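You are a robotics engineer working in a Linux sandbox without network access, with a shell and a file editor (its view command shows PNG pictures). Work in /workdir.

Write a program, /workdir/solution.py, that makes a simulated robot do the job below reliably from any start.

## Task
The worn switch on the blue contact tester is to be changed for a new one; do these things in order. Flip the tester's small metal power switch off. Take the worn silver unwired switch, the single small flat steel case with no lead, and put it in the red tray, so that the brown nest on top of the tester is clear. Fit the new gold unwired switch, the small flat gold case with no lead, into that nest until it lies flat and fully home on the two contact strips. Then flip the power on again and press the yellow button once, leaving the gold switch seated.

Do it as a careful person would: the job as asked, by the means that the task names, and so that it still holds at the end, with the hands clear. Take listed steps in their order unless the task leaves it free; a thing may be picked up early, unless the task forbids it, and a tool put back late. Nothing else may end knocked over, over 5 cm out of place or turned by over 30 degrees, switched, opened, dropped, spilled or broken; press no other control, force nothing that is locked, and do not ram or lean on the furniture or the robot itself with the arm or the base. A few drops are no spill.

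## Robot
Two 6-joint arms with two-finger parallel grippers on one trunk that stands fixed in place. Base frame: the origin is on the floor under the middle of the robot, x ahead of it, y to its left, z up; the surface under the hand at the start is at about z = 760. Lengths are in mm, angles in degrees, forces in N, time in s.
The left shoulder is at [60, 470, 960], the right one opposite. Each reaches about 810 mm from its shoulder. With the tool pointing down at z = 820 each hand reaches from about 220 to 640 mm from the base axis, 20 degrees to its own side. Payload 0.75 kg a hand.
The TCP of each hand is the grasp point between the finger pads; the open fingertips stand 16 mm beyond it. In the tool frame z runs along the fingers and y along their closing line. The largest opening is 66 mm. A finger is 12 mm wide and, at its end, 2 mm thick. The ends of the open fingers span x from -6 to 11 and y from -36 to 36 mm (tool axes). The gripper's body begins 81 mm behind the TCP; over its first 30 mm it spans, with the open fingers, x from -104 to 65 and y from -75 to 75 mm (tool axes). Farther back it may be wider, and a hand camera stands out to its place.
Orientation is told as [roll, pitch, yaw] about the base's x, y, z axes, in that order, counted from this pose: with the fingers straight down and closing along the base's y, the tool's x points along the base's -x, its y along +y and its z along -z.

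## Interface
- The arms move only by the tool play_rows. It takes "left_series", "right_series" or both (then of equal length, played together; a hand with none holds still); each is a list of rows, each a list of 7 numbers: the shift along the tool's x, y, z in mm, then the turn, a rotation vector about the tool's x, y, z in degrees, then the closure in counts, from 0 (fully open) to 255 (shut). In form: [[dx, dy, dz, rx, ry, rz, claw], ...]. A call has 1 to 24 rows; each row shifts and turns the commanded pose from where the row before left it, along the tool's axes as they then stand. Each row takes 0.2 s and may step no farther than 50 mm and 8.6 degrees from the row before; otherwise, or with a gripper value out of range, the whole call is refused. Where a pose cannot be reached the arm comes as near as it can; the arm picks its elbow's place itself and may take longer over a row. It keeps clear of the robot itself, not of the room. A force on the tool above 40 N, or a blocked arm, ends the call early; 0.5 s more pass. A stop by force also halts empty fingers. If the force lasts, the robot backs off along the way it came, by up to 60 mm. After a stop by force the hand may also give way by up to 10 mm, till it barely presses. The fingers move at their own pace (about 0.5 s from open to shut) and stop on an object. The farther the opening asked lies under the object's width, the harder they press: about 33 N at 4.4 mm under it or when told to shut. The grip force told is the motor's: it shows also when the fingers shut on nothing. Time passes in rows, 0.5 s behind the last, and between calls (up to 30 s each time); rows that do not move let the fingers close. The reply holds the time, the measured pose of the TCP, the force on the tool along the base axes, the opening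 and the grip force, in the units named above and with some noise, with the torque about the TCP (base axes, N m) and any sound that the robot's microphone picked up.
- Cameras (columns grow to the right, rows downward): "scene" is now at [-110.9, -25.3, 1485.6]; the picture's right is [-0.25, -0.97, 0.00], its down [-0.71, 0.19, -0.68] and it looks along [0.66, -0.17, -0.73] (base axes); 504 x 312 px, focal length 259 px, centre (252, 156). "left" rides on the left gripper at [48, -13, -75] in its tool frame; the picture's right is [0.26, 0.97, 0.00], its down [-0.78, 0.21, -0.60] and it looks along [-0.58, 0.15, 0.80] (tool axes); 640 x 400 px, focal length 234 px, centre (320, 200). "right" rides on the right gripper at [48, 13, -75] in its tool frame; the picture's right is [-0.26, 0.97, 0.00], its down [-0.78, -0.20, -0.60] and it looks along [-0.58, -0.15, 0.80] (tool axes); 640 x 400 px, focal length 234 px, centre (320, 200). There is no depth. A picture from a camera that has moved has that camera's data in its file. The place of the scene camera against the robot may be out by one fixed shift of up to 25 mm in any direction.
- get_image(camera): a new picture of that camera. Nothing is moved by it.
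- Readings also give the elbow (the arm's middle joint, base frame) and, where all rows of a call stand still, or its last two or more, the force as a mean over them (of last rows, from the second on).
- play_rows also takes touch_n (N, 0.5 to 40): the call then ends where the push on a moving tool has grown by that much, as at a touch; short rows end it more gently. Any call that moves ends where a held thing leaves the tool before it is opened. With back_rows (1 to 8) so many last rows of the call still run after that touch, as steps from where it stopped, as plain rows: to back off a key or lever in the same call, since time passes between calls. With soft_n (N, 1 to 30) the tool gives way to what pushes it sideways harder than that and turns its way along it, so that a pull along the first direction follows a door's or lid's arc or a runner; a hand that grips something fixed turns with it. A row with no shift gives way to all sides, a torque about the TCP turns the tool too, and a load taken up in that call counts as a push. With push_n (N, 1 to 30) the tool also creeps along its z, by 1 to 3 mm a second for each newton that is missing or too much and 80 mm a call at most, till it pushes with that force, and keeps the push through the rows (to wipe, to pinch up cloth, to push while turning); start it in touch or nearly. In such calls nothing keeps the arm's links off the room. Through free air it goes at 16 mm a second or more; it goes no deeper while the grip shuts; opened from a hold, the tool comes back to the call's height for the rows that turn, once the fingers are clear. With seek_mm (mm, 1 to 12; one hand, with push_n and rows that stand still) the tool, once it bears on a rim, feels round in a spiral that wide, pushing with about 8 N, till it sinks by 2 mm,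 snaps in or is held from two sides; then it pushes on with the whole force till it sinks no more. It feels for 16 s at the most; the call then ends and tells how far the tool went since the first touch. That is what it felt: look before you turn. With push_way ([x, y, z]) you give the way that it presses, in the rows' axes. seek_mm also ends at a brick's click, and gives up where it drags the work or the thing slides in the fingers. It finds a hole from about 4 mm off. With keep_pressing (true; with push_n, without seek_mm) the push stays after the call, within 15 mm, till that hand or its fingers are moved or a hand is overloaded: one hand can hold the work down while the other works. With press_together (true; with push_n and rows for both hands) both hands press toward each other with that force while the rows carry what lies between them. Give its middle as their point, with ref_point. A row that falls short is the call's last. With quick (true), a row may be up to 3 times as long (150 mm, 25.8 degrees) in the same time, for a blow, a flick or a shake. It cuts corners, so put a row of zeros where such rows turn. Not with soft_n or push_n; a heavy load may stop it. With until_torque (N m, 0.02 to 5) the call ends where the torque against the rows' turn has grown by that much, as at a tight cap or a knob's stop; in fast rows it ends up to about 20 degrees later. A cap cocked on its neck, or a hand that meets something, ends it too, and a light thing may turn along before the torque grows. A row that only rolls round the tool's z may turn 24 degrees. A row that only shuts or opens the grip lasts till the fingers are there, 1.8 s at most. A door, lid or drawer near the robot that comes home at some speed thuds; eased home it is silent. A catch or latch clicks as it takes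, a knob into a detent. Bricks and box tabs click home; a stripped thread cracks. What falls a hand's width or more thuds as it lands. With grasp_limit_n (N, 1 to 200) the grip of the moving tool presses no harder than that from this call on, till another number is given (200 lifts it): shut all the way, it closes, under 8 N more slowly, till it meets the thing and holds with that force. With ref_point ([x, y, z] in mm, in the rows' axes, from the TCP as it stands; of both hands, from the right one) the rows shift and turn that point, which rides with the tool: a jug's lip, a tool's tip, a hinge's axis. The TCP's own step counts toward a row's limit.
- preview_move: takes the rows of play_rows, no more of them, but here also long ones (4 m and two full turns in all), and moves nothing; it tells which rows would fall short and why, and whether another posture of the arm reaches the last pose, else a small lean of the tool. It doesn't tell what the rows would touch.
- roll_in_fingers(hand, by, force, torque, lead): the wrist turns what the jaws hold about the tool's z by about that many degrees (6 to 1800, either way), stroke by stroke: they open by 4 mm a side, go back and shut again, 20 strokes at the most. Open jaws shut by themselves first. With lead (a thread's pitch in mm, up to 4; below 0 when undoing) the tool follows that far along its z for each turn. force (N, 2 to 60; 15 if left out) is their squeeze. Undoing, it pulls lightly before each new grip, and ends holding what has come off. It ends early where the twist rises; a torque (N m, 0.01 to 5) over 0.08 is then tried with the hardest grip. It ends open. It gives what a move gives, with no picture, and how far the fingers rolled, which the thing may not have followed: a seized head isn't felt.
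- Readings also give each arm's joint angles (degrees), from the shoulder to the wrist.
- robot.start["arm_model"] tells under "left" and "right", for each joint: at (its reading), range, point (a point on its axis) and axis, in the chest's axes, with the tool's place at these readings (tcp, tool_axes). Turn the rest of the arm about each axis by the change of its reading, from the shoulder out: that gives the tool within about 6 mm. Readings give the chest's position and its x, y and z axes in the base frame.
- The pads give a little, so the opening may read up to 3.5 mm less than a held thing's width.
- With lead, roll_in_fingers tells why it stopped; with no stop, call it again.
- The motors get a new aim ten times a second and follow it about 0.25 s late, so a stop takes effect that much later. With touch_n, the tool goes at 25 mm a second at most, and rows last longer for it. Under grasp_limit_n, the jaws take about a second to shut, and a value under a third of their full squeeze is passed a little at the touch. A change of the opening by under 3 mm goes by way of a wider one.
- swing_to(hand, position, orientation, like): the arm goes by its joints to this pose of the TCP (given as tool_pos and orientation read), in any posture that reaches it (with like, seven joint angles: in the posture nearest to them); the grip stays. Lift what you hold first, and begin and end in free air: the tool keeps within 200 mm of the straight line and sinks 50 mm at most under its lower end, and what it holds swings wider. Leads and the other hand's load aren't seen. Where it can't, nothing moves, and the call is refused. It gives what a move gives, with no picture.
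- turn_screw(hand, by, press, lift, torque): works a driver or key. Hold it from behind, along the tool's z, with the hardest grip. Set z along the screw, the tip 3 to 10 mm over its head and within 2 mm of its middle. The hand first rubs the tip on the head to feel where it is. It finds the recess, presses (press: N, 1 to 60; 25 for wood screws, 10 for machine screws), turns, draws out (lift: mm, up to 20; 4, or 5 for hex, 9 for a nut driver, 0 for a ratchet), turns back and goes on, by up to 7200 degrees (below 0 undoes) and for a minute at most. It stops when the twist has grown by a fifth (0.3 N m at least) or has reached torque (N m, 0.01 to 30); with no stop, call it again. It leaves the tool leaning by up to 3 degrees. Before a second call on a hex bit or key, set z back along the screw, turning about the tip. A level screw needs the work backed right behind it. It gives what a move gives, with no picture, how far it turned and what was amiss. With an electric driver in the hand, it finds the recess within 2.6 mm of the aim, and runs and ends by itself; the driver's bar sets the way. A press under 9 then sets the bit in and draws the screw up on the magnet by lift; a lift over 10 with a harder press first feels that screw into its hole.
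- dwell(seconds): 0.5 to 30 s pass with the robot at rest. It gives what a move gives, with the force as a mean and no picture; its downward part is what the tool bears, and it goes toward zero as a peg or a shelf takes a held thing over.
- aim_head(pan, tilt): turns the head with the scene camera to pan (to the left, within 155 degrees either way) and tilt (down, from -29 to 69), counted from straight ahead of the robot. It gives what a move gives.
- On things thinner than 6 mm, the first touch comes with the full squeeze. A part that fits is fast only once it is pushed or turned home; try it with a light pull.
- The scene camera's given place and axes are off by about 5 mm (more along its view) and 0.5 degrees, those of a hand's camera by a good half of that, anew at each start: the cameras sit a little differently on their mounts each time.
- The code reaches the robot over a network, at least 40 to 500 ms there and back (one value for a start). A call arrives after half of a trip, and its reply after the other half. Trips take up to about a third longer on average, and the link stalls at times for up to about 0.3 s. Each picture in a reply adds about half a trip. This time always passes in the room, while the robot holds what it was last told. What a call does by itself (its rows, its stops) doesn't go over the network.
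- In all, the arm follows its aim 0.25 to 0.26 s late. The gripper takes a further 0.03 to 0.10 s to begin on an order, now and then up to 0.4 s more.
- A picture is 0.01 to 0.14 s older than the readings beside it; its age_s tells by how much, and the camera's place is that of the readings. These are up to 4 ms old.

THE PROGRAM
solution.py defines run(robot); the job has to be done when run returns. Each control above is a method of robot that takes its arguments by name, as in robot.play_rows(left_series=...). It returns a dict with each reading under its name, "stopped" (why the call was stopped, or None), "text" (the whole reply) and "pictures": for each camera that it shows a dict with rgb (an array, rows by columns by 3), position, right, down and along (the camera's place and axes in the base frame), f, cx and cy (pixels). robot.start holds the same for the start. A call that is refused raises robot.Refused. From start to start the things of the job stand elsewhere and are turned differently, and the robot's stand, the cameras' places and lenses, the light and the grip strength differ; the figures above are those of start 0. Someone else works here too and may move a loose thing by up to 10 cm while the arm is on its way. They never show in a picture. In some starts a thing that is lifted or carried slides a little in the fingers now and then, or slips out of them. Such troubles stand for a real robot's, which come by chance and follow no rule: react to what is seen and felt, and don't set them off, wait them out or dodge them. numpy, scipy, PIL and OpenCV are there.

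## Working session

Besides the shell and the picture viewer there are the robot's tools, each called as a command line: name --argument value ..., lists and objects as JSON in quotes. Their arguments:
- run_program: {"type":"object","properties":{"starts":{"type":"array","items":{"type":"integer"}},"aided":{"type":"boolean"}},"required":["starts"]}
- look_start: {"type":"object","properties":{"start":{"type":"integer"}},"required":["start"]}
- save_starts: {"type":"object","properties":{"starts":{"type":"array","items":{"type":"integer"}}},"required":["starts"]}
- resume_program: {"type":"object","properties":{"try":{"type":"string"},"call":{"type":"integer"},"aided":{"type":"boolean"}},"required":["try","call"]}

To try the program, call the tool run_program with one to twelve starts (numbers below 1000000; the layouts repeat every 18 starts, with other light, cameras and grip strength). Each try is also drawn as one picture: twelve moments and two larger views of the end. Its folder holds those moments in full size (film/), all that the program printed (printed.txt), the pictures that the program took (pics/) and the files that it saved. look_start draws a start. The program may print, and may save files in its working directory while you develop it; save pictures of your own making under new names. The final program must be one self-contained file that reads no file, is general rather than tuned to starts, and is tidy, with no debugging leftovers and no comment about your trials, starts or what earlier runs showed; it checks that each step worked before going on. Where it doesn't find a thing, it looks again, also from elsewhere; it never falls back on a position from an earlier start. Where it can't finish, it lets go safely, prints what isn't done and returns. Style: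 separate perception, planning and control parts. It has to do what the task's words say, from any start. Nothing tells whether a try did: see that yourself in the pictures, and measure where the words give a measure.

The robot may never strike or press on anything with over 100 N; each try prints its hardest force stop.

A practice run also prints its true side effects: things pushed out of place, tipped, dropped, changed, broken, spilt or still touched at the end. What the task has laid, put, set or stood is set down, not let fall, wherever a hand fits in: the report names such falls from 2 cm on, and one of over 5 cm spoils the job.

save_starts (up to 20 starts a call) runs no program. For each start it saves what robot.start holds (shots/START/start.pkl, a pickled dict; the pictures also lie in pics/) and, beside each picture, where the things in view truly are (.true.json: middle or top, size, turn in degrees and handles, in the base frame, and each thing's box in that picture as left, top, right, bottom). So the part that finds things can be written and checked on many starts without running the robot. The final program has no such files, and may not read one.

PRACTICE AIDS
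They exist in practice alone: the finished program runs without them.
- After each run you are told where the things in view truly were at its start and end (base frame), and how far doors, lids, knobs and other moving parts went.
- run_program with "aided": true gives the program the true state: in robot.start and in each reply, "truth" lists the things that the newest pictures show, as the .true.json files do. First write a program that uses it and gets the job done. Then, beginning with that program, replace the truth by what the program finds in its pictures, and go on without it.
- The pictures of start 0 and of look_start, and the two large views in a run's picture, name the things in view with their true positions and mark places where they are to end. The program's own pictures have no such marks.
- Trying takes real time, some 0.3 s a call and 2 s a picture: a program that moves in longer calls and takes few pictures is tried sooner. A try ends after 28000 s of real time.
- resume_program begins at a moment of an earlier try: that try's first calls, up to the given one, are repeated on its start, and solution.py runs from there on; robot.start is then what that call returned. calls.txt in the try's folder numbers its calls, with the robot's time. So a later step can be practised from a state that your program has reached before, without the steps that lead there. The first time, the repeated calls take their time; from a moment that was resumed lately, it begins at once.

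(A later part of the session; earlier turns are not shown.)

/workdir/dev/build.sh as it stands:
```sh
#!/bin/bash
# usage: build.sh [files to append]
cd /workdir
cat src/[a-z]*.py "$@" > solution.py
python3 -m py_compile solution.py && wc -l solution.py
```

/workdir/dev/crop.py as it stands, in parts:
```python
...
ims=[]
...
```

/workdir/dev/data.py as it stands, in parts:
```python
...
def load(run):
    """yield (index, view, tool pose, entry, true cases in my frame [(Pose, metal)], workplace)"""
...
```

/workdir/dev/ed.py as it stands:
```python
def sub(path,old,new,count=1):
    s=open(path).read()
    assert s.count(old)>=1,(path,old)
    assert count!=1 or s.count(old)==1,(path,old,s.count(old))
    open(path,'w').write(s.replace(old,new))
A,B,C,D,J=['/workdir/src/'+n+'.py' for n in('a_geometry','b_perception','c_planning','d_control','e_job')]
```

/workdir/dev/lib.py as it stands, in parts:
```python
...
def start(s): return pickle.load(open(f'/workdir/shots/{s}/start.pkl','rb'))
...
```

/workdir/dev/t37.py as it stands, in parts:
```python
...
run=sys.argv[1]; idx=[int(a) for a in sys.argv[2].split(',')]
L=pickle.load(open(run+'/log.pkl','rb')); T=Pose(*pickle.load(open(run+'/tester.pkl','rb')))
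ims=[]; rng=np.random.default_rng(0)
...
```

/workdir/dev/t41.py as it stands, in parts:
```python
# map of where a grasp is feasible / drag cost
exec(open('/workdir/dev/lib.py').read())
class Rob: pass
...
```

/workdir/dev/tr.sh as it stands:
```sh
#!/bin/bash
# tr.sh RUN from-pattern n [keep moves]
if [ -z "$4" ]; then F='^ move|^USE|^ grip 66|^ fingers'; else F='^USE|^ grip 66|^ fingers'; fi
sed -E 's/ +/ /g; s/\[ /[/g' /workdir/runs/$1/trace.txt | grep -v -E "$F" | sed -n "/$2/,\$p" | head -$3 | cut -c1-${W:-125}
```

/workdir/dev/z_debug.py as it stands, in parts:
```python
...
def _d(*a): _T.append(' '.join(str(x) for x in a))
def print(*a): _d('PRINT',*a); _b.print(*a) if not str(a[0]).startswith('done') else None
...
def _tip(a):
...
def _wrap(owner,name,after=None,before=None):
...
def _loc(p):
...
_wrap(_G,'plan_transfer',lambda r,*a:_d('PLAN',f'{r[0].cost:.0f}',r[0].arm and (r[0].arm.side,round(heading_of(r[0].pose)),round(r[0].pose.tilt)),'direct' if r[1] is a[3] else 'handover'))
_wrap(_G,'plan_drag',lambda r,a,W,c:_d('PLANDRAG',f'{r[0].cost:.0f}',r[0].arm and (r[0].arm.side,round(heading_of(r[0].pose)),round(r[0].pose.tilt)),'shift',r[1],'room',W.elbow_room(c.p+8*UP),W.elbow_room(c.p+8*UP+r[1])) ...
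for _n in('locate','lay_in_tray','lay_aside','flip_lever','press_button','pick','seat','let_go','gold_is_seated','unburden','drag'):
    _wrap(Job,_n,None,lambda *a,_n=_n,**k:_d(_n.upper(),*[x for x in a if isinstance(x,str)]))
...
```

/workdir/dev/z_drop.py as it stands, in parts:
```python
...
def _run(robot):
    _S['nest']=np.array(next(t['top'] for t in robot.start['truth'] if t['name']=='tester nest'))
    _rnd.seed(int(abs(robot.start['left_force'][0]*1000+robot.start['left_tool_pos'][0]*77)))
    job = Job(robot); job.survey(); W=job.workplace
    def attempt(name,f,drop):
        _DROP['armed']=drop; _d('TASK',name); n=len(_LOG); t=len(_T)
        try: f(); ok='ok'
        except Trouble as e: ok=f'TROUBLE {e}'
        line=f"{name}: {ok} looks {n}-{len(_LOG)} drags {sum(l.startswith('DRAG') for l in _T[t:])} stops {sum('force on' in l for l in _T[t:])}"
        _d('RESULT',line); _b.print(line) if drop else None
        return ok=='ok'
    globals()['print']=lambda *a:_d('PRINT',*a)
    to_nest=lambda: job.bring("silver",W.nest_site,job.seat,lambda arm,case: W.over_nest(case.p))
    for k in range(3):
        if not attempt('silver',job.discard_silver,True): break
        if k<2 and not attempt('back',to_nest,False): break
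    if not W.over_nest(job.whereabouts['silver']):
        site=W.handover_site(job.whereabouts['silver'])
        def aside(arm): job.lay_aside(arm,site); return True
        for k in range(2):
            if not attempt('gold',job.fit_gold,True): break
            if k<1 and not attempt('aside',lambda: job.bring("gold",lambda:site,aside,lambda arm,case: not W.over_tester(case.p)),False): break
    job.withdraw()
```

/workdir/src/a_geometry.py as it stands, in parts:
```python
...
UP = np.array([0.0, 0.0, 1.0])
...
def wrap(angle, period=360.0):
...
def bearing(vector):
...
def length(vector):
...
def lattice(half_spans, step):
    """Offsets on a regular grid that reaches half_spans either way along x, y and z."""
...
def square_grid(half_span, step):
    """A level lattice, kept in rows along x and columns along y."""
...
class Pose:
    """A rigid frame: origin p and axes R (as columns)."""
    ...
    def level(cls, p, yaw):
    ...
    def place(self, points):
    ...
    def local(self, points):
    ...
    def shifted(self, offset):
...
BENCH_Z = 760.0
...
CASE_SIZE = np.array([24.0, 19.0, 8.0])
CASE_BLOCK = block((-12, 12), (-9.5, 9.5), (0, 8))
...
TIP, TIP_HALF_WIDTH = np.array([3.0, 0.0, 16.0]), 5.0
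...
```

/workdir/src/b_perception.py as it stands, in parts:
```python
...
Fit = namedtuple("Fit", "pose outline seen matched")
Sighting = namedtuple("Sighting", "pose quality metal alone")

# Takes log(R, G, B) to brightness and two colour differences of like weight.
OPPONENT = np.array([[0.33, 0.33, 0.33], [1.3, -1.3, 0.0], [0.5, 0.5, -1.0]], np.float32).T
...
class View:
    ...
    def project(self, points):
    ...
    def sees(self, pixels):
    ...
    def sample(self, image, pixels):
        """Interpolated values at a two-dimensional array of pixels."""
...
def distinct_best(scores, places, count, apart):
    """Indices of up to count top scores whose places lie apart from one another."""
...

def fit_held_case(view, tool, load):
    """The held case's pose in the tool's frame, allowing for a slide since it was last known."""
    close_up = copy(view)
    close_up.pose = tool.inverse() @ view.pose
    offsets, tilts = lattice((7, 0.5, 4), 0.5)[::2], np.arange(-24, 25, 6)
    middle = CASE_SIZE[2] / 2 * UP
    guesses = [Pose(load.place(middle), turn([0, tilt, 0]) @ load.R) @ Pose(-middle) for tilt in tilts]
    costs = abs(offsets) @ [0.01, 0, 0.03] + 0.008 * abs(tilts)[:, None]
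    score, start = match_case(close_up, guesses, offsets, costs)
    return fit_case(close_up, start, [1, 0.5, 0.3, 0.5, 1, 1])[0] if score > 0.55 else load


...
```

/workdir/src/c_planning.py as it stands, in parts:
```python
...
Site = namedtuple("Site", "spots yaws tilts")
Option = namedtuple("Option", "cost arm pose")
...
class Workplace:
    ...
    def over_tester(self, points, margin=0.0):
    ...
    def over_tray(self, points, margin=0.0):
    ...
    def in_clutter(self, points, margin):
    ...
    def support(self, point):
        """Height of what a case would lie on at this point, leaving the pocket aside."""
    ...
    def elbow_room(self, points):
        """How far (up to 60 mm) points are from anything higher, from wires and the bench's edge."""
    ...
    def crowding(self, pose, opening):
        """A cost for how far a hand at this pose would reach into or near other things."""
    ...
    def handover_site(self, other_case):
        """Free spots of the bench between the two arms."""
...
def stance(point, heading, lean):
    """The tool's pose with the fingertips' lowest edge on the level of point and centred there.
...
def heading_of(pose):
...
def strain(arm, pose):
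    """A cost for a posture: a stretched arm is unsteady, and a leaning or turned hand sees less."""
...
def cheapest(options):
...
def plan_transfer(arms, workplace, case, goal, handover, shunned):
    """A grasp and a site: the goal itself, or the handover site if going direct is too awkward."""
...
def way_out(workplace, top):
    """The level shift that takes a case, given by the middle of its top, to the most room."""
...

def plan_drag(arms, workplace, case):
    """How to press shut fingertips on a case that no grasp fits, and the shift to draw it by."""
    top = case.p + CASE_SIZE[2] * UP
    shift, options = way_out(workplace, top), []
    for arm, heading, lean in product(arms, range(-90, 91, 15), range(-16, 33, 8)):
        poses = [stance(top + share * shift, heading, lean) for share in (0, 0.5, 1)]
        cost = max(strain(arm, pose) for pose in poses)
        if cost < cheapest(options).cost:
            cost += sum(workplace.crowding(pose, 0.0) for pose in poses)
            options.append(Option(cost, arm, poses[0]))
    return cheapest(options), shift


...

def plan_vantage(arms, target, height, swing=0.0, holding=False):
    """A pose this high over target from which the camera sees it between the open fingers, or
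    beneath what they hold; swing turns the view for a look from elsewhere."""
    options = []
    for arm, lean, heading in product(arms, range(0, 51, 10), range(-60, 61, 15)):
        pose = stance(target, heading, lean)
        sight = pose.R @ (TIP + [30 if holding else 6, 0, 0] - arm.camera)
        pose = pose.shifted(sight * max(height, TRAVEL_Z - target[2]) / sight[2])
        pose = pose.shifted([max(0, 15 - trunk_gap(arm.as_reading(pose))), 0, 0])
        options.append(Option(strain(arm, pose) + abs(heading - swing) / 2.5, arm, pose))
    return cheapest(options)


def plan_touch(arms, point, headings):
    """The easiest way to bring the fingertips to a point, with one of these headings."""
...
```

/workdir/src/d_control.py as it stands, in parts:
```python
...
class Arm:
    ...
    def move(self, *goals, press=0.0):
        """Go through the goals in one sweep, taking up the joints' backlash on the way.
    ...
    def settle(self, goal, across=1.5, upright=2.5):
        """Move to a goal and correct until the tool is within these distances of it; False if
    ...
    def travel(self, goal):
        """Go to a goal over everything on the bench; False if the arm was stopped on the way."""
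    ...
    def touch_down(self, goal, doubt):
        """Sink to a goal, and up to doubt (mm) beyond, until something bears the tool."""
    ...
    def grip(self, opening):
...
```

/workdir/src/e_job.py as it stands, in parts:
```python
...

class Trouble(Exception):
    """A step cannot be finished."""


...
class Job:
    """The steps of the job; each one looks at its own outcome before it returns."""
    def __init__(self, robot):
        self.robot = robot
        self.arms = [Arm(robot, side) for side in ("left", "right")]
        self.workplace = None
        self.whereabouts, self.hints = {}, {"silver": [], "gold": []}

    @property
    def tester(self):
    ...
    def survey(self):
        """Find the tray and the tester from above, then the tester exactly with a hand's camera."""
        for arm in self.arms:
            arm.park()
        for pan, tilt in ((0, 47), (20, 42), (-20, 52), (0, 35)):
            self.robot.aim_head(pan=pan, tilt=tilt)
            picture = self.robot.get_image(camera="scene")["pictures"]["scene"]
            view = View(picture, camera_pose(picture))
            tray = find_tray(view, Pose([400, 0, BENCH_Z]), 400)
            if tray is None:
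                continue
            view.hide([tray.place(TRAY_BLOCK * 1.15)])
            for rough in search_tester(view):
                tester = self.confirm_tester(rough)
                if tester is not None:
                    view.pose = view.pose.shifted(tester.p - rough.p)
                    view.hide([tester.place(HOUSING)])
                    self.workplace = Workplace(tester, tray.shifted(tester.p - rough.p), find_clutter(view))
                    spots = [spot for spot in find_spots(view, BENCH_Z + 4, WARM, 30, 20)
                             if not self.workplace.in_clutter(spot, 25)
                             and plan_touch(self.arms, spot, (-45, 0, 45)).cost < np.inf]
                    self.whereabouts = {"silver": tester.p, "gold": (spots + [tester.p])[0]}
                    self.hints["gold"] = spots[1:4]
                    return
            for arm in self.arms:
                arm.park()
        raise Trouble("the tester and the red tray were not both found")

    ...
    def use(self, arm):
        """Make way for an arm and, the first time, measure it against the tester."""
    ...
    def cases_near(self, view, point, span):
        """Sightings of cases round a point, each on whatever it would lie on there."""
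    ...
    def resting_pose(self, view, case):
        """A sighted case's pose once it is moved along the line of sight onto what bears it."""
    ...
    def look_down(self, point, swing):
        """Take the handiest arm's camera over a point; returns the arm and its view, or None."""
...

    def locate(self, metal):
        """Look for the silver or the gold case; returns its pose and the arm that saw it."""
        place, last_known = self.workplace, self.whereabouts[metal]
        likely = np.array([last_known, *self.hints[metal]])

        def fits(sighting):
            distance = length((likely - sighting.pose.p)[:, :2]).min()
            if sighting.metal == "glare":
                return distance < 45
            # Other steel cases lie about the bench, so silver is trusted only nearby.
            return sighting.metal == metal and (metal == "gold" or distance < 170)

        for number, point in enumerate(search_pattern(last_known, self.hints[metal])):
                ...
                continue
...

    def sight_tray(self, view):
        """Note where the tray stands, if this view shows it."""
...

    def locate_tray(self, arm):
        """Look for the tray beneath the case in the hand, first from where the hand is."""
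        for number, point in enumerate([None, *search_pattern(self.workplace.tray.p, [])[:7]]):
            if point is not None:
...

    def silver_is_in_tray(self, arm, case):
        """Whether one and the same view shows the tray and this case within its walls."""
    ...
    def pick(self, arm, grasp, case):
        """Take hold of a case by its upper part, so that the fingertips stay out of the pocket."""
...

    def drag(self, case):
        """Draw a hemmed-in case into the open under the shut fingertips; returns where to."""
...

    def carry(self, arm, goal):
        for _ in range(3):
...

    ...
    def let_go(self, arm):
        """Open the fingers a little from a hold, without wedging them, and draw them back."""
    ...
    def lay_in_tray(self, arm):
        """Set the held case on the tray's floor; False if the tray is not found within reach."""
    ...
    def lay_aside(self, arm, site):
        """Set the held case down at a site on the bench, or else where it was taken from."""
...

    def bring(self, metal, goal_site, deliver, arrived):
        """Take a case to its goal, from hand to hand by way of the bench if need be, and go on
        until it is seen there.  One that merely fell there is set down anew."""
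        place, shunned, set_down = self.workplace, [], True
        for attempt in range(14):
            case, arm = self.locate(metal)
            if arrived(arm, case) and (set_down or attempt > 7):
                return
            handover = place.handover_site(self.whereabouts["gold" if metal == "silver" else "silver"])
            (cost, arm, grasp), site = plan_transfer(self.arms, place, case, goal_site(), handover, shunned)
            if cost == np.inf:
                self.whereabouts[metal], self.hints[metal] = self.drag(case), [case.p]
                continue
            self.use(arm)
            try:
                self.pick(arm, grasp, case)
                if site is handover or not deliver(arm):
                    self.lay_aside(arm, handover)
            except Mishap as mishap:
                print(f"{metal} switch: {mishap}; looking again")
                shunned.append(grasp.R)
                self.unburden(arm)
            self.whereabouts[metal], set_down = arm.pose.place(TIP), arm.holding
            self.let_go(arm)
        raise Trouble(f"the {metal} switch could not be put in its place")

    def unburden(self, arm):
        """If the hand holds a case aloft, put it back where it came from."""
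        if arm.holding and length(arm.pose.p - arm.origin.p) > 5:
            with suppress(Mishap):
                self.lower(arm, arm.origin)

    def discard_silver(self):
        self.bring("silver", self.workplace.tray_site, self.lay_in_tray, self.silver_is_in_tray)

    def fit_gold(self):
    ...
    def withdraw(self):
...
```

```bash
cd /workdir; for s in 22 16; do echo == $s; grep -E "^(TASK|DROP|RESULT|PLAN|PRINT|DRAG|LAY|SEAT|  true|  touch|  STOP)" runs/022_start$s/trace.txt | sed -E 's/ +/ /g; s/\[ /[/g' | cut -c1-110 | uniq | head -75; done
```

```text
== 22
TASK silver
 true [12. 7. 0.] y-125 t0 [-228. 53. -72.] y101 t0
PLAN 6 ('left', -29, 8) direct
LAY_IN_TRAY
DROP l tip[-81.4 -73.1 38.8] h-30 l9 w30.0
PRINT silver switch: the case slipped from the fingers; looking again
 true [-44. -41. -10.] y-28 t180 [-228. 53. -72.] y101 t0
PLAN 14 ('left', 67, 0) direct
 touch True
LAY_IN_TRAY
 touch True
 true [-126. -161. -68.] y-125 t180 [-228. 53. -72.] y101 t0
RESULT silver: ok looks 1-12 drags 0 stops 0
TASK back
 true [-126. -161. -68.] y-125 t180 [-228. 53. -72.] y101 t0
PLAN 63 ('left', -30, 0) direct
 touch True
SEAT
 touch True
 true [1. 2. -2.] y-90 t180 [-228. 53. -72.] y101 t0
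RESULT back: ok looks 12-19 drags 0 stops 0
TASK silver
 true [1. 2. -2.] y-90 t180 [-228. 53. -72.] y101 t0
PLAN 6 ('left', 5, 0) direct
LAY_IN_TRAY
DROP l tip[-123.7 -147.7 36.9] h-28 l1 w30.0
PRINT silver switch: the case slipped from the fingers; looking again
 true [-144. -143. -68.] y21 t180 [-228. 53. -72.] y101 t0
PLAN 17 ('left', -64, 0) direct
 touch True
LAY_IN_TRAY
 touch True
 true [-123. -167. -68.] y55 t180 [-228. 53. -72.] y101 t0
RESULT silver: ok looks 19-29 drags 0 stops 0
TASK back
 true [-123. -167. -68.] y55 t180 [-228. 53. -72.] y101 t0
PLAN 65 ('left', -30, 0) direct
 touch True
SEAT
 touch True
 true [-1. 1. -2.] y89 t180 [-228. 53. -72.] y101 t0
RESULT back: ok looks 29-36 drags 0 stops 0
TASK silver
 true [-1. 1. -2.] y89 t180 [-228. 53. -72.] y101 t0
PLAN 7 ('left', 4, 8) direct
LAY_IN_TRAY
DROP l tip[-24.1 -17.9 40.8] h1 l8 w30.0
PRINT silver switch: the case slipped from the fingers; looking again
 true [-15. 2. 0.] y86 t0 [-228. 53. -72.] y101 t0
PLAN 18 ('left', -90, 0) direct
LAY_IN_TRAY
 touch True
 true [-125. -167. -68.] y145 t0 [-228. 53. -72.] y101 t0
RESULT silver: ok looks 36-45 drags 0 stops 0
TASK gold
 true [-125. -167. -68.] y145 t0 [-228. 53. -72.] y101 t0
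PLAN 66 ('left', 16, 0) direct
 touch True
SEAT
DROP l tip[-121.4 28.6 41.3] h11 l0 w30.0
PRINT gold switch: the case slipped from the fingers; looking again
 true [-125. -167. -68.] y145 t0 [-167. 37. -72.] y98 t0
PLAN 74 ('left', -78, 0) direct
 touch True
SEAT
 touch True
 true [1. -1. -2.] y90 t0
RESULT gold: ok looks 45-57 drags 0 stops 0
TASK aside
 true [1. -1. -2.] y90 t0
PLAN 26 ('left', 5, 16) direct
LAY_ASIDE
 touch True
 true [-125. -167. -68.] y145 t0 [-223. -271. -72.] y84 t0
RESULT aside: ok looks 57-61 drags 0 stops 0
== 16
TASK silver
 true [5. 15. 0.] y62 t0 [-220. -40. -72.] y-171 t0
PLAN 39 ('left', -35, 24) direct
LAY_IN_TRAY
DROP l tip[-40.4 -15. 45.6] h-35 l24 w29.8
PRINT silver switch: the case slipped from the fingers; looking again
 true [-24. 168. -62.] y-36 t99 [-220. -40. -72.] y-171 t0
PLAN 50 ('left', 0, 32) direct
 touch True
PRINT silver switch: the fingers did not close squarely on the case; looking again
 true [-24. 168. -62.] y-36 t99 [-220. -40. -72.] y-171 t0
PLAN 87 ('left', -90, 32) direct
 touch True
PRINT silver switch: the fingers did not close squarely on the case; looking again
 true [-24. 168. -62.] y-36 t99 [-220. -40. -72.] y-171 t0
PLAN 85 ('left', 0, 24) direct
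PRINT silver switch: the case was not seen there; looking again
 true [-24. 168. -62.] y-36 t99 [-220. -40. -72.] y-171 t0
PLAN 119 ('left', -91, 32) direct
 touch True
PRINT silver switch: the fingers did not close squarely on the case; looking again
 true [-24. 168. -62.] y-36 t99 [-220. -40. -72.] y-171 t0
PLAN 126 ('left', 0, 24) direct
 touch True
PRINT silver switch: the fingers did not close squarely on the case; looking again
 true [-24. 168. -62.] y-36 t99 [-220. -40. -72.] y-171 t0
PLAN 158 ('left', -90, 32) direct
 touch True
PRINT silver switch: the fingers did not close squarely on the case; looking again
 true [-24. 168. -62.] y-36 t99 [-220. -40. -72.] y-171 t0
PLAN 164 ('left', 0, 24) direct
 touch True
PRINT silver switch: the fingers did not close squarely on the case; looking again
 true [-24. 168. -62.] y-36 t99 [-220. -40. -72.] y-171 t0
PLAN 199 ('left', -91, 32) direct
 touch True
PRINT silver switch: the fingers did not close squarely on the case; looking again
 true [-24. 168. -62.] y-36 t99 [-220. -40. -72.] y-171 t0
PLAN 204 ('left', -1, 24) direct
 touch True
PRINT silver switch: the fingers did not close squarely on the case; looking again
 true [-24. 168. -62.] y-36 t99 [-220. -40. -72.] y-171 t0
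PLAN 240 ('left', -91, 32) direct
 touch True
PRINT silver switch: the fingers did not close squarely on the case; looking again
 true [-24. 168. -62.] y-36 t99 [-220. -40. -72.] y-171 t0
PLAN 244 ('left', -1, 24) direct
 touch True
PRINT silver switch: the fingers did not close squarely on the case; looking again
 true [-24. 168. -62.] y-36 t99 [-220. -40. -72.] y-171 t0
PLAN 288 ('left', -90, 32) direct
 touch True
PRINT silver switch: the fingers did not close squarely on the case; looking again
 true [-24. 168. -62.] y-36 t99 [-220. -40. -72.] y-171 t0
PLAN 284 ('left', -1, 24) direct
 touch True
PRINT silver switch: the fingers did not close squarely on the case; looking again
RESULT silver: TROUBLE the silver switch could not be put in its place looks 1-50 drags 0 stops 0
TASK gold
 true [-24. 168. -62.] y-36 t99 [-220. -40. -72.] y-171 t0
PLAN 77 ('left', -82, 16) direct
 touch True
SEAT
DROP l tip[-139.5 -8.2 43.2] h-52 l13 w29.8
PRINT gold switch: the case slipped from the fingers; looking again
 true [-182. -5. -67.] y-150 t90
 true [-24. 168. -62.] y-36 t99 [-182. -5. -67.] y-150 t90
PLAN 104 ('left', -119, 16) direct
PRINT gold switch: the case was not seen there; looking again
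 true [-182. -5. -67.] y-150 t90
 true [-24. 168. -62.] y-36 t99 [-182. -5. -67.] y-150 t90
RESULT gold: TROUBLE the gold switch was not found looks 50-75 drags 0 stops 0
```

```bash
cd /workdir && sed -n '/^TASK aside/,$p' runs/022_start22/trace.txt | grep -E "^(TASK|DROP|RESULT|PLAN|PRINT|DRAG|LAY|SEAT|  true|  touch|  STOP)" | sed -E 's/ +/ /g; s/\[ /[/g' | cut -c1-110 | uniq | tail -16; for s in 0 6; do echo == $s; grep -A12 -E "^DROP" runs/022_start$s/trace.txt | grep -E "^DROP|true" | sed -E 's/ +/ /g; s/\[ /[/g' | cut -c1-100; done; W=130 dev/tr.sh 022_start16 '^DROP' 22; python3 dev/crop.py runs/022_start22 2,3,20,21,37,38 0,0,0 28 3
```

```text
 true [-125. -167. -68.] y145 t0 [-223. -271. -72.] y84 t0
RESULT aside: ok looks 57-61 drags 0 stops 0
TASK gold
 true [-125. -167. -68.] y145 t0 [-223. -271. -72.] y84 t0
PLAN 61 ('left', -1, 8) direct
 touch True
SEAT
DROP l tip[-235.7 -268.8 -3.8] h-1 l8 w30.0
PRINT gold switch: the case slipped from the fingers; looking again
 true [-224. -270. -72.] y84 t0
PLAN 78 ('left', -90, 8) direct
 touch True
SEAT
 touch True
 true [1. -1. -2.] y90 t0
RESULT gold: ok looks 61-74 drags 0 stops 0
== 0
DROP l tip[-161.9 50.5 13.9] h0 l16 w29.8
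 true [-167. 50. -72.] y-92 t0 [-160. -32. -72.] y-90 t0
DROP l tip[-132.4 -113.3 38.5] h-67 l20 w29.8
 true [-108. -93. -72.] y-146 t0 [-160. -32. -72.] y-90 t0
DROP l tip[-12.4 1.2 38.1] h1 l16 w29.8
 true [-3. 1. -2.] y-90 t10 [-160. -32. -72.] y-90 t0
DROP l tip[-14.4 -1.1 40.1] h1 l15 w29.8
 true [-173. -216. -68.] y-91 t0 [-61. -9. -72.] y-90 t0
DROP l tip[-169.2 -77.6 42.5] h-0 l16 w29.8
 true [-173. -216. -68.] y-91 t0 [-167. -79. -72.] y-91 t0
== 6
DROP r tip[-47.3 -57.4 37. ] h13 l29 w29.8
 true [-37. -17. -10.] y-80 t0 [-237. -48. -72.] y167 t0
DROP l tip[-188.2 -10.3 19.9] h0 l25 w29.9
 true [-204. -11. -72.] y-79 t180 [-237. -48. -72.] y167 t0
DROP l tip[-17.3 -0.3 41.6] h-2 l24 w29.8
 true [-15. 4. 0.] y-76 t180 [-237. -48. -72.] y167 t0
DROP r tip[-173. -15. -54.4] h-0 l7 w29.9
 true [-135. -204. -68.] y-149 t180 [-181. -12. -72.] y90 t0
DROP l tip[-128.3 -10.5 42.7] h0 l23 w29.8
 true [-135. -204. -68.] y-149 t180 [-194. -19. -72.] y91 t0
DROP l tip[-40.4 -15. 45.6] h-35 l24 w29.8
PRINT silver switch: the case slipped from the fingers; looking again
UNBURDEN
LET_GO
LOCATE silver
 look#6 l tip[-84.5 -32. 66.2] h-0 l11 w66.0
 correct [0.8 -0.1 -0.2] [-0. -0.1 -0.1] doubt 6
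 true [-24. 168. -62.] y-36 t99 [-220. -40. -72.] y-171 t0
 look#7 l tip[-51.5 -32.6 72.1] h-0 l20 w66.0
 correct [-0.2 0.1 -0.1] [-0. 0. 0.] doubt 5
 true [-24. 168. -62.] y-36 t99 [-220. -40. -72.] y-171 t0
 cases 760 | [136.2 27.6 -72. ] y175.7 t0.0 q1.88 glare crowded | [136.8 -36.8 -72. ] y177.9 t0.0 q1.69 glare crowded
 look#8 l tip[-141.6 -59.2 45.7] h30 l1 w66.0
 true [-24. 168. -62.] y-36 t99 [-220. -40. -72.] y-171 t0
 cases 760 | [-219.3 -39.8 -72. ] y8.5 t0.0 q2.09 gold 
 cases 832 | [-47.2 98.7 0. ] y-104.0 t0.0 q1.79 silver crowded | [-39.3 76.2 0. ] y154.4 t0.0 q1.71 gold crowded
 look#9 l tip[-70.9 94.7 42.2] h-45 l1 w66.0
 correct [-0.5 -1.3 0.7] [0.3 -0. 0.1] doubt 7
 true [-24. 168. -62.] y-36 t99 [-220. -40. -72.] y-171 t0
 cases 760 | [18.1 183.9 -72. ] y52.6 t0.0 q1.61 glare crowded | [40.2 171.1 -72. ] y86.3 t0.0 q1.57 gold crowded
 cases 832 | [47.4 10.8 0. ] y89.2 t0.0 q1.80 silver crowded | [45.1 34.4 0. ] y-1.1 t0.0 q1.69 silver crowded
 cases 823 | [57. 5. -9.2] y90.6 t0.0 q1.88 silver crowded | [57.2 27.3 -9.2] y88.5 t0.0 q1.78 silver crowded
```

View /workdir/dev/a.png

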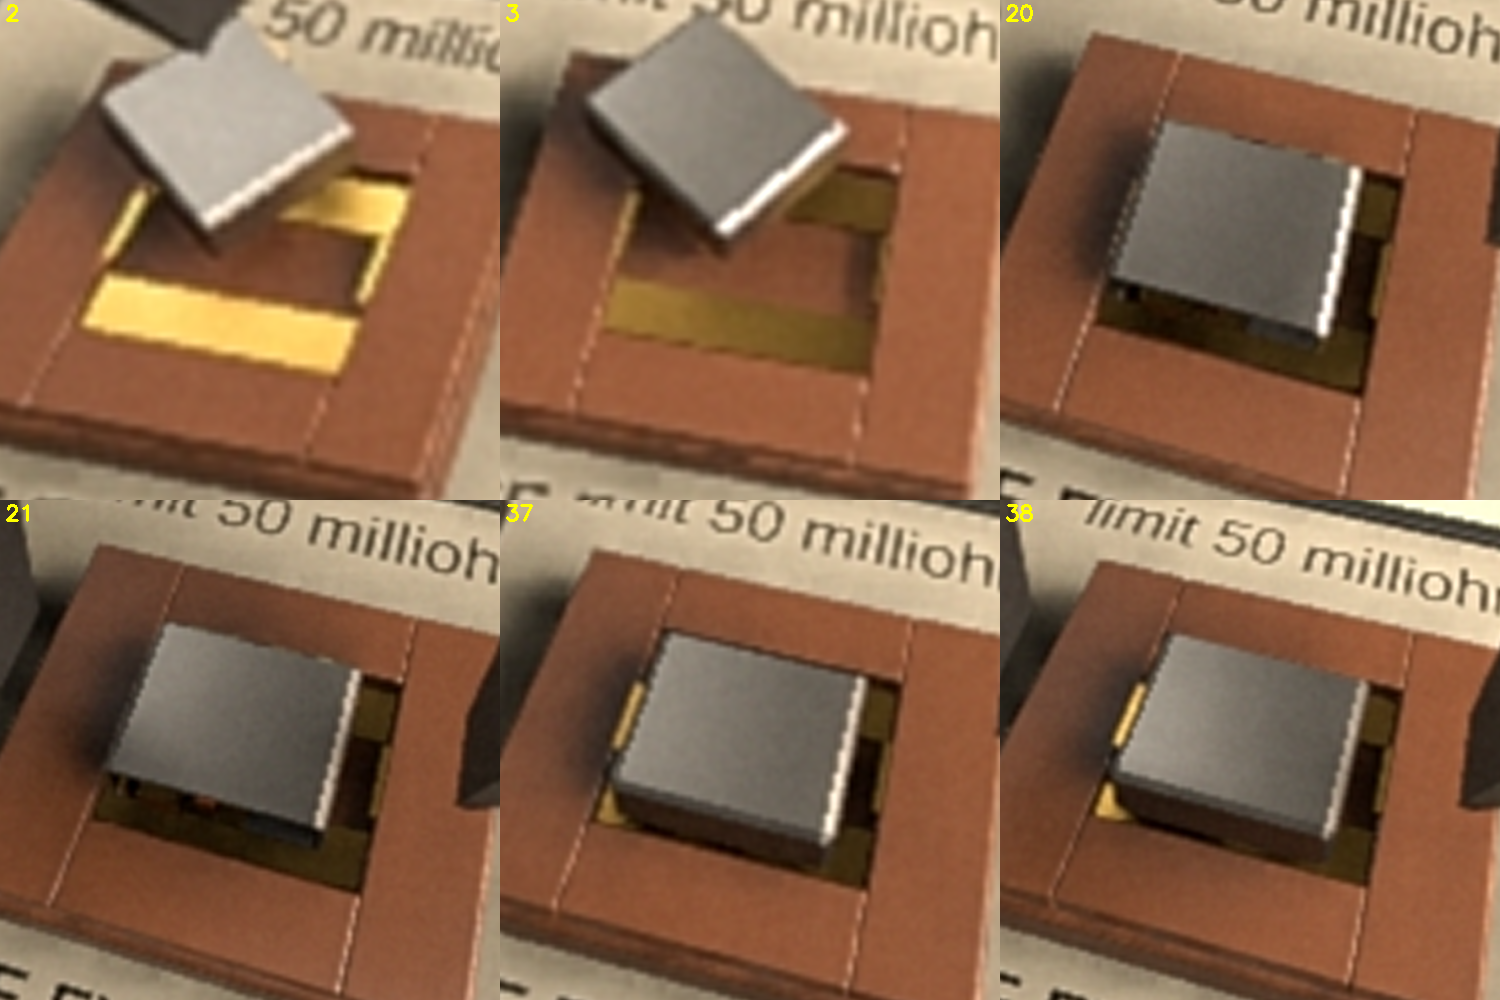

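```bash
cd /workdir && W=120 dev/tr.sh 022_start16 '^TASK gold' 400 | sed -n '/^DROP/,$p' | grep -v -E "true|correct|tray" | head -30; cat > dev/crop2.py <<'E'
exec(open('/workdir/dev/lib.py').read())
L=pickle.load(open(sys.argv[1]+'/log.pkl','rb')); T=Pose(*pickle.load(open(sys.argv[1]+'/tester.pkl','rb')))
idx=eval(sys.argv[2]); pt=T.place([float(a) for a in sys.argv[3].split(',')]); half=float(sys.argv[4]); nc=int(sys.argv[5]); S=int(sys.argv[6])//2
ims=[]
for i in idx:
    e=L[i]; cam=Pose(*e['pose']); l=cam.local(pt); px=l[:2]*e['f']/l[2]+e['c']; h=half*e['f']/l[2]
    if l[2]<0 or not(0<px[0]<640 and 0<px[1]<400): continue
    s=S/h; M=np.array([[-s,0,S+s*px[0]],[0,-s,S+s*px[1]]])
    im=cv2.warpAffine(np.ascontiguousarray(e['rgb'][:,:,::-1]),M,(2*S,2*S),flags=cv2.INTER_CUBIC)
    cv2.putText(im,str(i),(5,20),0,0.7,(0,255,255),2); ims.append(im)
while len(ims)%nc: ims.append(ims[0]*0)
cv2.imwrite('dev/a.png',np.vstack([np.hstack(ims[i:i+nc]) for i in range(0,len(ims),nc)]))
E
python3 dev/crop2.py runs/022_start16 "range(53,70)" -182,-5,-62 40 5 240
```

```text
DROP l tip[-139.5 -8.2 43.2] h-52 l13 w29.8
PRINT gold switch: the case slipped from the fingers; looking again
UNBURDEN
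LET_GO
LOCATE gold
 look#53 l tip[-184.9 -27.1 43.9] h0 l0 w66.0
 cases 832 | [-171.9 97.3 0. ] y112.9 t0.0 q1.67 gold crowded | [-188. 108.9 0. ] y71.7 t0.0 q1.49 gold crowded
 cases 823 | [-166.3 105.8 -9.2] y115.6 t0.0 q1.73 gold crowded
 look#54 l tip[-129.7 -27.3 43.6] h0 l0 w66.0
 cases 832 | [-160.1 94.3 0. ] y46.3 t0.0 q1.65 gold crowded
 cases 823 | [-138.7 88.1 -9.2] y5.5 t0.0 q1.50 gold crowded
 look#55 l tip[-240.6 -48.9 43.7] h30 l0 w66.0
 cases 760 | [-310.9 -45. -72. ] y179.7 t0.0 q1.58 silver | [-176.1 -130.9 -72. ] y61.4 t0.0 q1.50 gold 
PLAN 104 ('left', -119, 16) direct
PICK
 grip 48 l tip[-240.5 -48.2 43.9] h30 l0 w48.0
 look#56 l tip[-175.8 -131.6 -38. ] h-119 l16 w48.0
PRINT gold switch: the case was not seen there; looking again
UNBURDEN
LET_GO
LOCATE gold
 look#57 l tip[-246.9 -129.6 43.9] h-15 l10 w66.0
 look#58 l tip[-194.4 -110.7 42.4] h-30 l10 w66.0
 look#59 l tip[-246.1 -130.7 43.9] h-15 l10 w66.0
 look#60 l tip[-204. -18.7 43.4] h-45 l0 w66.0
 cases 823 | [-79.6 -149.1 -9.2] y140.1 t0.0 q1.46 silver crowded
 look#61 r tip[-83.4 -85.8 113.9] h30 l19 w66.0
 look#62 r tip[-83.2 -62. 67.1] h15 l29 w66.0
 look#63 r tip[-199.7 -244.4 38.1] h45 l0 w66.0
 look#64 r tip[-142.9 -114.9 41. ] h-0 l10 w66.0
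```

View /workdir/dev/a.png

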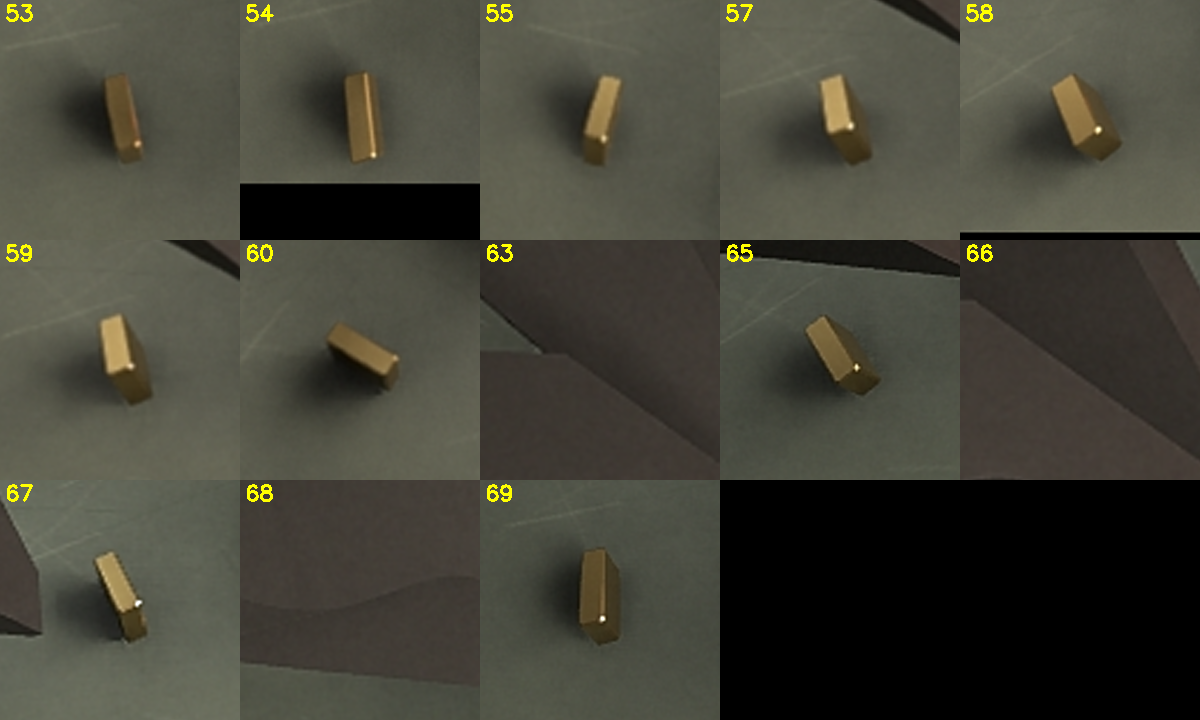

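```bash
cd /workdir && python3 - <<'E'
exec(open('dev/ed.py').read())
sub(B,'''def fit_held_case(view, tool, load):''','''def find_oddments(view, centre, span):
    """Level poses, with x along their length, of lone things of about a case's size but of any
    outline, such as a case that stands on its edge."""
    places = centre + square_grid(span, 1.5)
    pixels = view.project(places + 10 * UP)
    edges = length(view.sample(view.detail, pixels)) > 0.075
    busy = cv2.dilate(np.uint8(edges | ~view.sees(pixels)), np.ones((5, 5), np.uint8))
    count, labels = cv2.connectedComponents(np.pad(busy, 1, constant_values=1))
    poses = []
    for label in range(2, count):
        points = places[edges & (labels[1:-1, 1:-1] == label)]
        if len(points) > 50:
            variances, axes = np.linalg.eigh(np.cov(points[:, :2].T))
            if 2.5 < variances[0] ** 0.5 < 9 and 6 < variances[1] ** 0.5 < 12:
                poses.append(Pose.level(points.mean(0), bearing(axes[:, 1])))
    return poses


def fit_held_case(view, tool, load):''')
E
cat > dev/t42.py <<'E'
exec(open('/workdir/dev/data.py').read())
tot=hit=0; FP=[]; 
for run in sys.argv[1:]:
    for i,v,tool,e,cases,W in load(run):
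        if e['opening']<60 or not e['calls']: continue
        c,s=e['calls'][0]
        if s<100 or c[2]>800: continue
        O=[o for o in find_oddments(v,c,s) if not W.over_tester(o.p,10) ]
        for p,t in cases:
            if p.p[2]<790 and abs(p.p-c)[:2].max()<s-25 and v.sees(v.project(p.place(CASE_BLOCK*1.6))).all():
                d=[o for o in O if length((o.p-p.p)[:2])<20]; tot+=1; hit+=bool(d)
                if 20<t<160 or not d: print(run[5:],i,'tilt',t,W.tester.local(p.p).round(),[((o.p-p.p)[:2].round(),round(wrap(o.yaw-p.yaw,180))) for o in d])
        FP+=[(run[5:],i,W.tester.local(o.p)[:2].round()) for o in O if all(length((o.p-p.p)[:2])>20 for p,t in cases)]
print(hit,tot,'FP',len(FP)); print(*FP[:25],sep='\n')
E
python3 dev/t42.py runs/022_* runs/020_* runs/019_* runs/021_*
```

```text
022_start16 9 tilt 99 [-24. 168. -62.] []
022_start16 53 tilt 90 [-182.   -5.  -67.] [(array([1., 1.]), 7)]
022_start16 55 tilt 90 [-182.   -5.  -67.] [(array([1., 1.]), 2)]
022_start16 60 tilt 90 [-182.   -5.  -67.] [(array([ 0., -1.]), -1)]
022_start16 67 tilt 90 [-182.   -5.  -67.] [(array([1., 1.]), -5)]
022_start16 69 tilt 90 [-182.   -5.  -67.] [(array([2., 3.]), 10)]
022_start16 71 tilt 90 [-182.   -5.  -67.] [(array([2., 2.]), 0)]
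022_start16 74 tilt 90 [-182.   -5.  -67.] [(array([1., 2.]), -2)]
020_start17 15 tilt 0 [-144. -220.  -68.] []
020_start20 15 tilt 0 [-82. -67. -72.] []Traceback (most recent call last):
  File "/workdir/dev/t42.py", line 6, in <module>
    c,s=e['calls'][0]
    ^^^
ValueError: too many values to unpack (expected 2)
```

```bash
cd /workdir && sed -i "s/c,s=e\['calls'\]\[0\]/c,s=e['calls'][0][:2]/" dev/t42.py && python3 dev/t42.py runs/022_* runs/020_* runs/021_* runs/019_* | tail -n +9
```

```text
020_start17 15 tilt 0 [-144. -220.  -68.] []
020_start20 15 tilt 0 [-82. -67. -72.] []
021_start22 16 tilt 0 [-75. -75. -72.] []
021_start22 18 tilt 0 [-75. -75. -72.] []
021_start22 20 tilt 0 [-75. -75. -72.] []
021_start22 23 tilt 0 [-75. -75. -72.] []
021_start22 27 tilt 0 [-75. -75. -72.] []
021_start22 29 tilt 0 [-75. -75. -72.] []
021_start22 31 tilt 0 [-75. -75. -72.] []
021_start22 33 tilt 0 [-75. -75. -72.] []
021_start22 36 tilt 0 [-75. -75. -72.] []
021_start22 39 tilt 0 [-72. -73. -72.] []
021_start22 44 tilt 0 [-72. -73. -72.] []
78 92 FP 4
('022_start6', 40, array([-236.,  -46.]))
('022_start6', 40, array([-166.,   -4.]))
('022_start6', 55, array([-237.,  -45.]))
('022_start6', 55, array([-178.,    3.]))
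```

```bash
cd /workdir && python3 - <<'E'
exec(open('dev/ed.py').read())
s=open(J).read()
a=s.index('    def locate(self, metal):'); b=s.index('    def sight_tray(self, view):')
s=s[:a]+'''    def candidates(self, view, point, metal):
        """What a view shows round a point that may be the silver or the gold case."""
        place = self.workplace
        if place.over_tray(point, 60):
            self.sight_tray(view)
        cases = self.cases_near(view, point, 130)
        others = [case.pose.p for case in cases] + [self.leads[OTHER[metal]][0]]
        oddments = [Sighting(pose, 1.75, UNKNOWN, True)
                    for pose in find_oddments(view, np.r_[point[:2], BENCH_Z], 130)
                    if not place.over_tester(pose.p) and length((others - pose.p)[:, :2]).min() > 20]
        return [sighting._replace(pose=self.resting_pose(view, sighting.pose))
                for sighting in cases + oddments if may_be(sighting, metal, self.leads[metal])]

    def locate(self, metal, tried):
        """Look for a case, settling for a fainter sighting the longer it takes, and doubting the
        places already tried; returns the sighting and the arm that looked last."""
        place, leads, found = self.workplace, self.leads[metal], []

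        def promise(sighting):
            return (sighting.quality - length(sighting.pose.p - leads[0]) / 400
                    - 0.25 * sum(length(sighting.pose.p - point) < 10 for point in tried))

        for number, point in enumerate(search_pattern(leads)):
            if number > 0 and place.in_clutter(point, 60):
                continue
            looked = self.look_down(np.r_[point[:2], place.support(point)], SWINGS[number % 5])
            if looked is None:
                continue
            arm, view = looked
            found += self.candidates(view, point, metal)
            best = max(found, key=promise, default=None)
            if best and promise(best) > 1.8 - 0.08 * number:
                leads.insert(1, best.pose.p)
                return best, arm
        raise Trouble(f"the {metal} switch was not found")

'''+s[b:]
a=s.index('    def drag(self, case):'); b=s.index('    def carry(self, arm, goal):')
s=s[:a]+'''    def start_stroke(self, tracks):
        """Bring shut fingertips down on what lies at the start of the easiest of these tracks.

        Returns the arm, whether the fingertips are borne, and the shift along that track.
        """
        plans = [(plan_stroke(self.arms, self.workplace, *track), track[1]) for track in tracks]
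        (cost, arm, pose), shift = min(plans, key=lambda plan: plan[0].cost)
        if cost == np.inf:
            raise Trouble("a switch lies out of reach")
        self.use(arm)
        arm.grip(0)
        borne = (arm.travel(pose.shifted(20 * UP)) and arm.settle(pose.shifted(8 * UP), upright=4.0)
                 and arm.touch_down(pose, 10))
        return arm, borne, shift

    def drag(self, case):
        """Draw a hemmed-in case into the open under the shut fingertips; returns where to."""
        top = case.p + CASE_SIZE[2] * UP
        arm, borne, shift = self.start_stroke([(top, way_out(self.workplace, top))])
        if borne:
            pressed = arm.pose.shifted(-7 * UP)
            arm.move(pressed, pressed.shifted(shift))
        self.let_go(arm)
        return case.p + borne * shift

    def topple(self, case):
        """Tip a case that stands on its edge onto its face; returns where to."""
        across = case.R[:, 1]
        arm, borne, shift = self.start_stroke([(case.p - 24 * way, 36 * way) for way in (across, -across)])
        if borne:
            lifted = arm.pose.shifted(12 * UP)
            arm.move(lifted, *(lifted.shifted(share * shift) for share in (0.4, 0.6, 0.8, 1)))
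        self.let_go(arm)
        return case.p + borne * shift / 2

'''+s[b:]
a=s.index('    def bring(self, metal'); b=s.index('    def unburden(self, arm):')
s=s[:a]+'''    def bring(self, metal, goal_site, deliver, arrived):
        """Take a case to its goal, from hand to hand by way of the bench if need be, and go on
        until it is seen there.  One that merely fell there is set down anew."""
        place, leads = self.workplace, self.leads[metal]
        tried, shunned, set_down = [], [], True
        for attempt in range(14):
            sighting, arm = self.locate(metal, tried)
            case = sighting.pose
            tried.append(case.p)
            if sighting.metal == UNKNOWN:
                leads.insert(0, self.topple(case))
                continue
            if arrived(arm, case) and (set_down or attempt > 7):
                return
            handover = place.handover_site(self.leads[OTHER[metal]][0])
            (cost, arm, grasp), site = plan_transfer(self.arms, place, case, goal_site(), handover, shunned)
            if cost == np.inf:
                leads.insert(0, self.drag(case))
                continue
            self.use(arm)
            shunned.append(grasp.R)
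            try:
                self.pick(arm, grasp, case)
                tried, shunned = [], []
                if site is handover or not deliver(arm):
                    self.lay_aside(arm, handover)
            except Mishap as mishap:
                print(f"{metal} switch: {mishap}; looking again")
                self.unburden(arm)
            if not tried:
                leads[:], set_down = [arm.pose.place(TIP)], arm.holding
            self.let_go(arm)
        raise Trouble(f"the {metal} switch could not be put in its place")

'''+s[b:]
open(J,'w').write(s)
sub(J,'''        self.whereabouts, self.hints = {}, {"silver": [], "gold": []}
''','''        self.leads = {}  # for each case, the places where it may lie, likeliest first
''')
sub(J,'''                    self.whereabouts = {"silver": tester.p, "gold": (spots + [tester.p])[0]}
                    self.hints["gold"] = spots[1:4]
''','''                    self.leads = {"silver": [tester.p], "gold": spots[:4] or [tester.p]}
''')
sub(J,"*search_pattern(self.workplace.tray.p, [])[:7]]","*search_pattern([self.workplace.tray.p])[:7]]")
sub(J,'''class Trouble(Exception):''','''OTHER = {"silver": "gold", "gold": "silver"}
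SWINGS = (0, 0, 30, -45, 45)


class Trouble(Exception):''')
sub(B,'''Sighting = namedtuple("Sighting", "pose quality metal alone")
''','''Sighting = namedtuple("Sighting", "pose quality metal alone")
UNKNOWN = "unknown"
''')
sub(B,'''def fit_held_case(view, tool, load):''','''def may_be(sighting, metal, leads):
    """Whether a sighting may be of the case of this metal, given where that is thought to lie."""
    distance = length((leads - sighting.pose.p)[:, :2]).min()
    if sighting.metal == "glare":
        return distance < 45
    if sighting.metal == "gold":
        return metal == "gold"
    # Other steel cases lie about the bench, so anything but gold is trusted only nearby.
    return sighting.metal in (metal, UNKNOWN) and distance < 170


def fit_held_case(view, tool, load):''')
s=open(C).read()
a=s.index('def plan_drag('); b=s.index('def plan_vantage(')
s=s[:a]+'''def plan_stroke(arms, workplace, start, shift):
    """The easiest way to set the shut fingertips on a point and take them along by shift."""
    options = []
    for arm, heading, lean in product(arms, range(-90, 91, 15), range(-16, 33, 8)):
        poses = [stance(start + share * shift, heading, lean) for share in (0, 0.5, 1)]
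        cost = max(strain(arm, pose) for pose in poses)
        if cost < cheapest(options).cost:
            cost += sum(workplace.crowding(pose, 0.0) for pose in poses)
            options.append(Option(cost, arm, poses[0]))
    return cheapest(options)


def search_pattern(leads):
    """Points to look at for a lost thing: the leads, round the first, then all over the bench."""
    likely = [leads[index] for index in distinct_best(-np.arange(len(leads)), np.array(leads), 4, 30.0)]
    around = leads[0] + np.array([[55, 0, 0], [-70, 0, 0], [20, 90, 0], [20, -90, 0], [110, 0, 0]])
    everywhere = lattice((70, 280, 0), 70.0)[::2] + [340, 30, BENCH_Z]
    return [*likely, *around, *sorted(everywhere, key=lambda point: length(point - leads[0]))]


'''+s[b:]
open(C,'w').write(s)
sub('dev/z_debug.py',"_wrap(_G,'plan_drag',lambda r,a,W,c:_d('PLANDRAG',f'{r[0].cost:.0f}',r[0].arm and (r[0].arm.side,round(heading_of(r[0].pose)),round(r[0].pose.tilt)),'shift',r[1],'room',W.elbow_room(c.p+8*UP),W.elbow_room(c.p+8*UP+r[1])))","_wrap(_G,'plan_stroke',lambda r,a,W,p,s:_d('PLANSTROKE',f'{r.cost:.0f}',r.arm and (r.arm.side,round(heading_of(r.pose)),round(r.pose.tilt)),W.tester.local(p),'shift',s,'room',W.elbow_room(np.array([p,p+s])+0.5*UP)))\n_wrap(Job,'locate',lambda r,*a:_d('FOUND',_loc(r[0].pose),f'q{r[0].quality:.2f}',r[0].metal))")
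sub('dev/z_debug.py',"'unburden','drag')","'unburden','drag','topple')")
s=open('dev/z_drop.py').read().replace("job.whereabouts['silver']","job.leads['silver'][0]").replace("drags {sum(l.startswith('DRAG') for l in _T[t:])}","drags {sum(l.startswith('DRAG') for l in _T[t:])} topples {sum(l.startswith('TOPPLE') for l in _T[t:])}")
open('dev/z_drop.py','w').write(s)
E
cat > dev/z_exp2.py <<'E'


# ---- experiment: put the silver case in tight spots, or on its edge, and recover ----
import random as _rnd
def _truths():
    T=_S.get('truth') or []; n=_S['nest']
    return ' '.join(f"{np.array(t['centre'])-n-[0,0,6]} y{t['yaw']:.0f} t{t['tilt']}" for t in T if t['name']=='unwired switch')
_wrap(Job,'look_down',lambda r,*a:r and _d('  true',_truths()))
def _run(robot):
    _S['nest']=np.array(next(t['top'] for t in robot.start['truth'] if t['name']=='tester nest'))
    rng=np.random.default_rng(int(abs(robot.start['left_force'][0]*1000+robot.start['left_tool_pos'][0]*77)))
    job = Job(robot); job.survey(); W=job.workplace
    globals()['print']=lambda *a:_d('PRINT',*a)
    def attempt(name,f):
        _d('TASK',name); n=len(_LOG); t=len(_T)
        try: f(); ok='ok'
        except Trouble as e: ok=f'TROUBLE {e}'
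        c=lambda k:sum(l.startswith(k) for l in _T[t:])
        line=f"{name}: {ok} looks {n}-{len(_LOG)} drag {c('DRAG')} topple {c('TOPPLE')} mishap {c('PRINT')} stop {sum('force on' in l for l in _T[t:])}"
        _d('RESULT',line); _b.print(line)
        return ok=='ok'
    for k in range(4):
        while True:
            p=W.tester.place([rng.uniform(-240,-50),rng.uniform(-330,30),0]); p[2]=W.support(p)+8
            if 12<=W.elbow_room(p[None])[0]<=24 and length(p-job.leads['gold'][0])>50 and W.over_tray(p)==(k%2==1) and plan_touch(job.arms,p,[0]).cost<60: break
        done=[]
        def dump(arm):
            pose=plan_touch([arm],np.r_[p[:2],BENCH_Z+50],rng.uniform(-60,60,3)).pose
            if pose is None: return False
            job.carry(arm,pose); arm.settle(pose); _d('DROP',_tip(arm)); done.append(1); return True
        site=Site([(p+40*UP,0)],range(-90,91,30),[0,-12,12])
        class Done(Exception): pass
        lg=job.let_go
        def lg2(arm):
            lg(arm)
            if done: raise Done
        job.let_go=lg2
        try: job.bring('silver',lambda:site,dump,lambda a,c:False)
        except Done: pass
        job.let_go=lg
        first=[1]
        def arrived(arm,case):
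            return job.silver_is_in_tray(arm,case) and not first
        def deliver(arm):
            first.clear(); return job.lay_in_tray(arm)
        if not attempt('recover',lambda:job.bring('silver',W.tray_site,deliver,arrived)): break
    job.withdraw()
E
dev/build.sh dev/z_debug.py dev/z_exp2.py
```

```text
1894 solution.py
```

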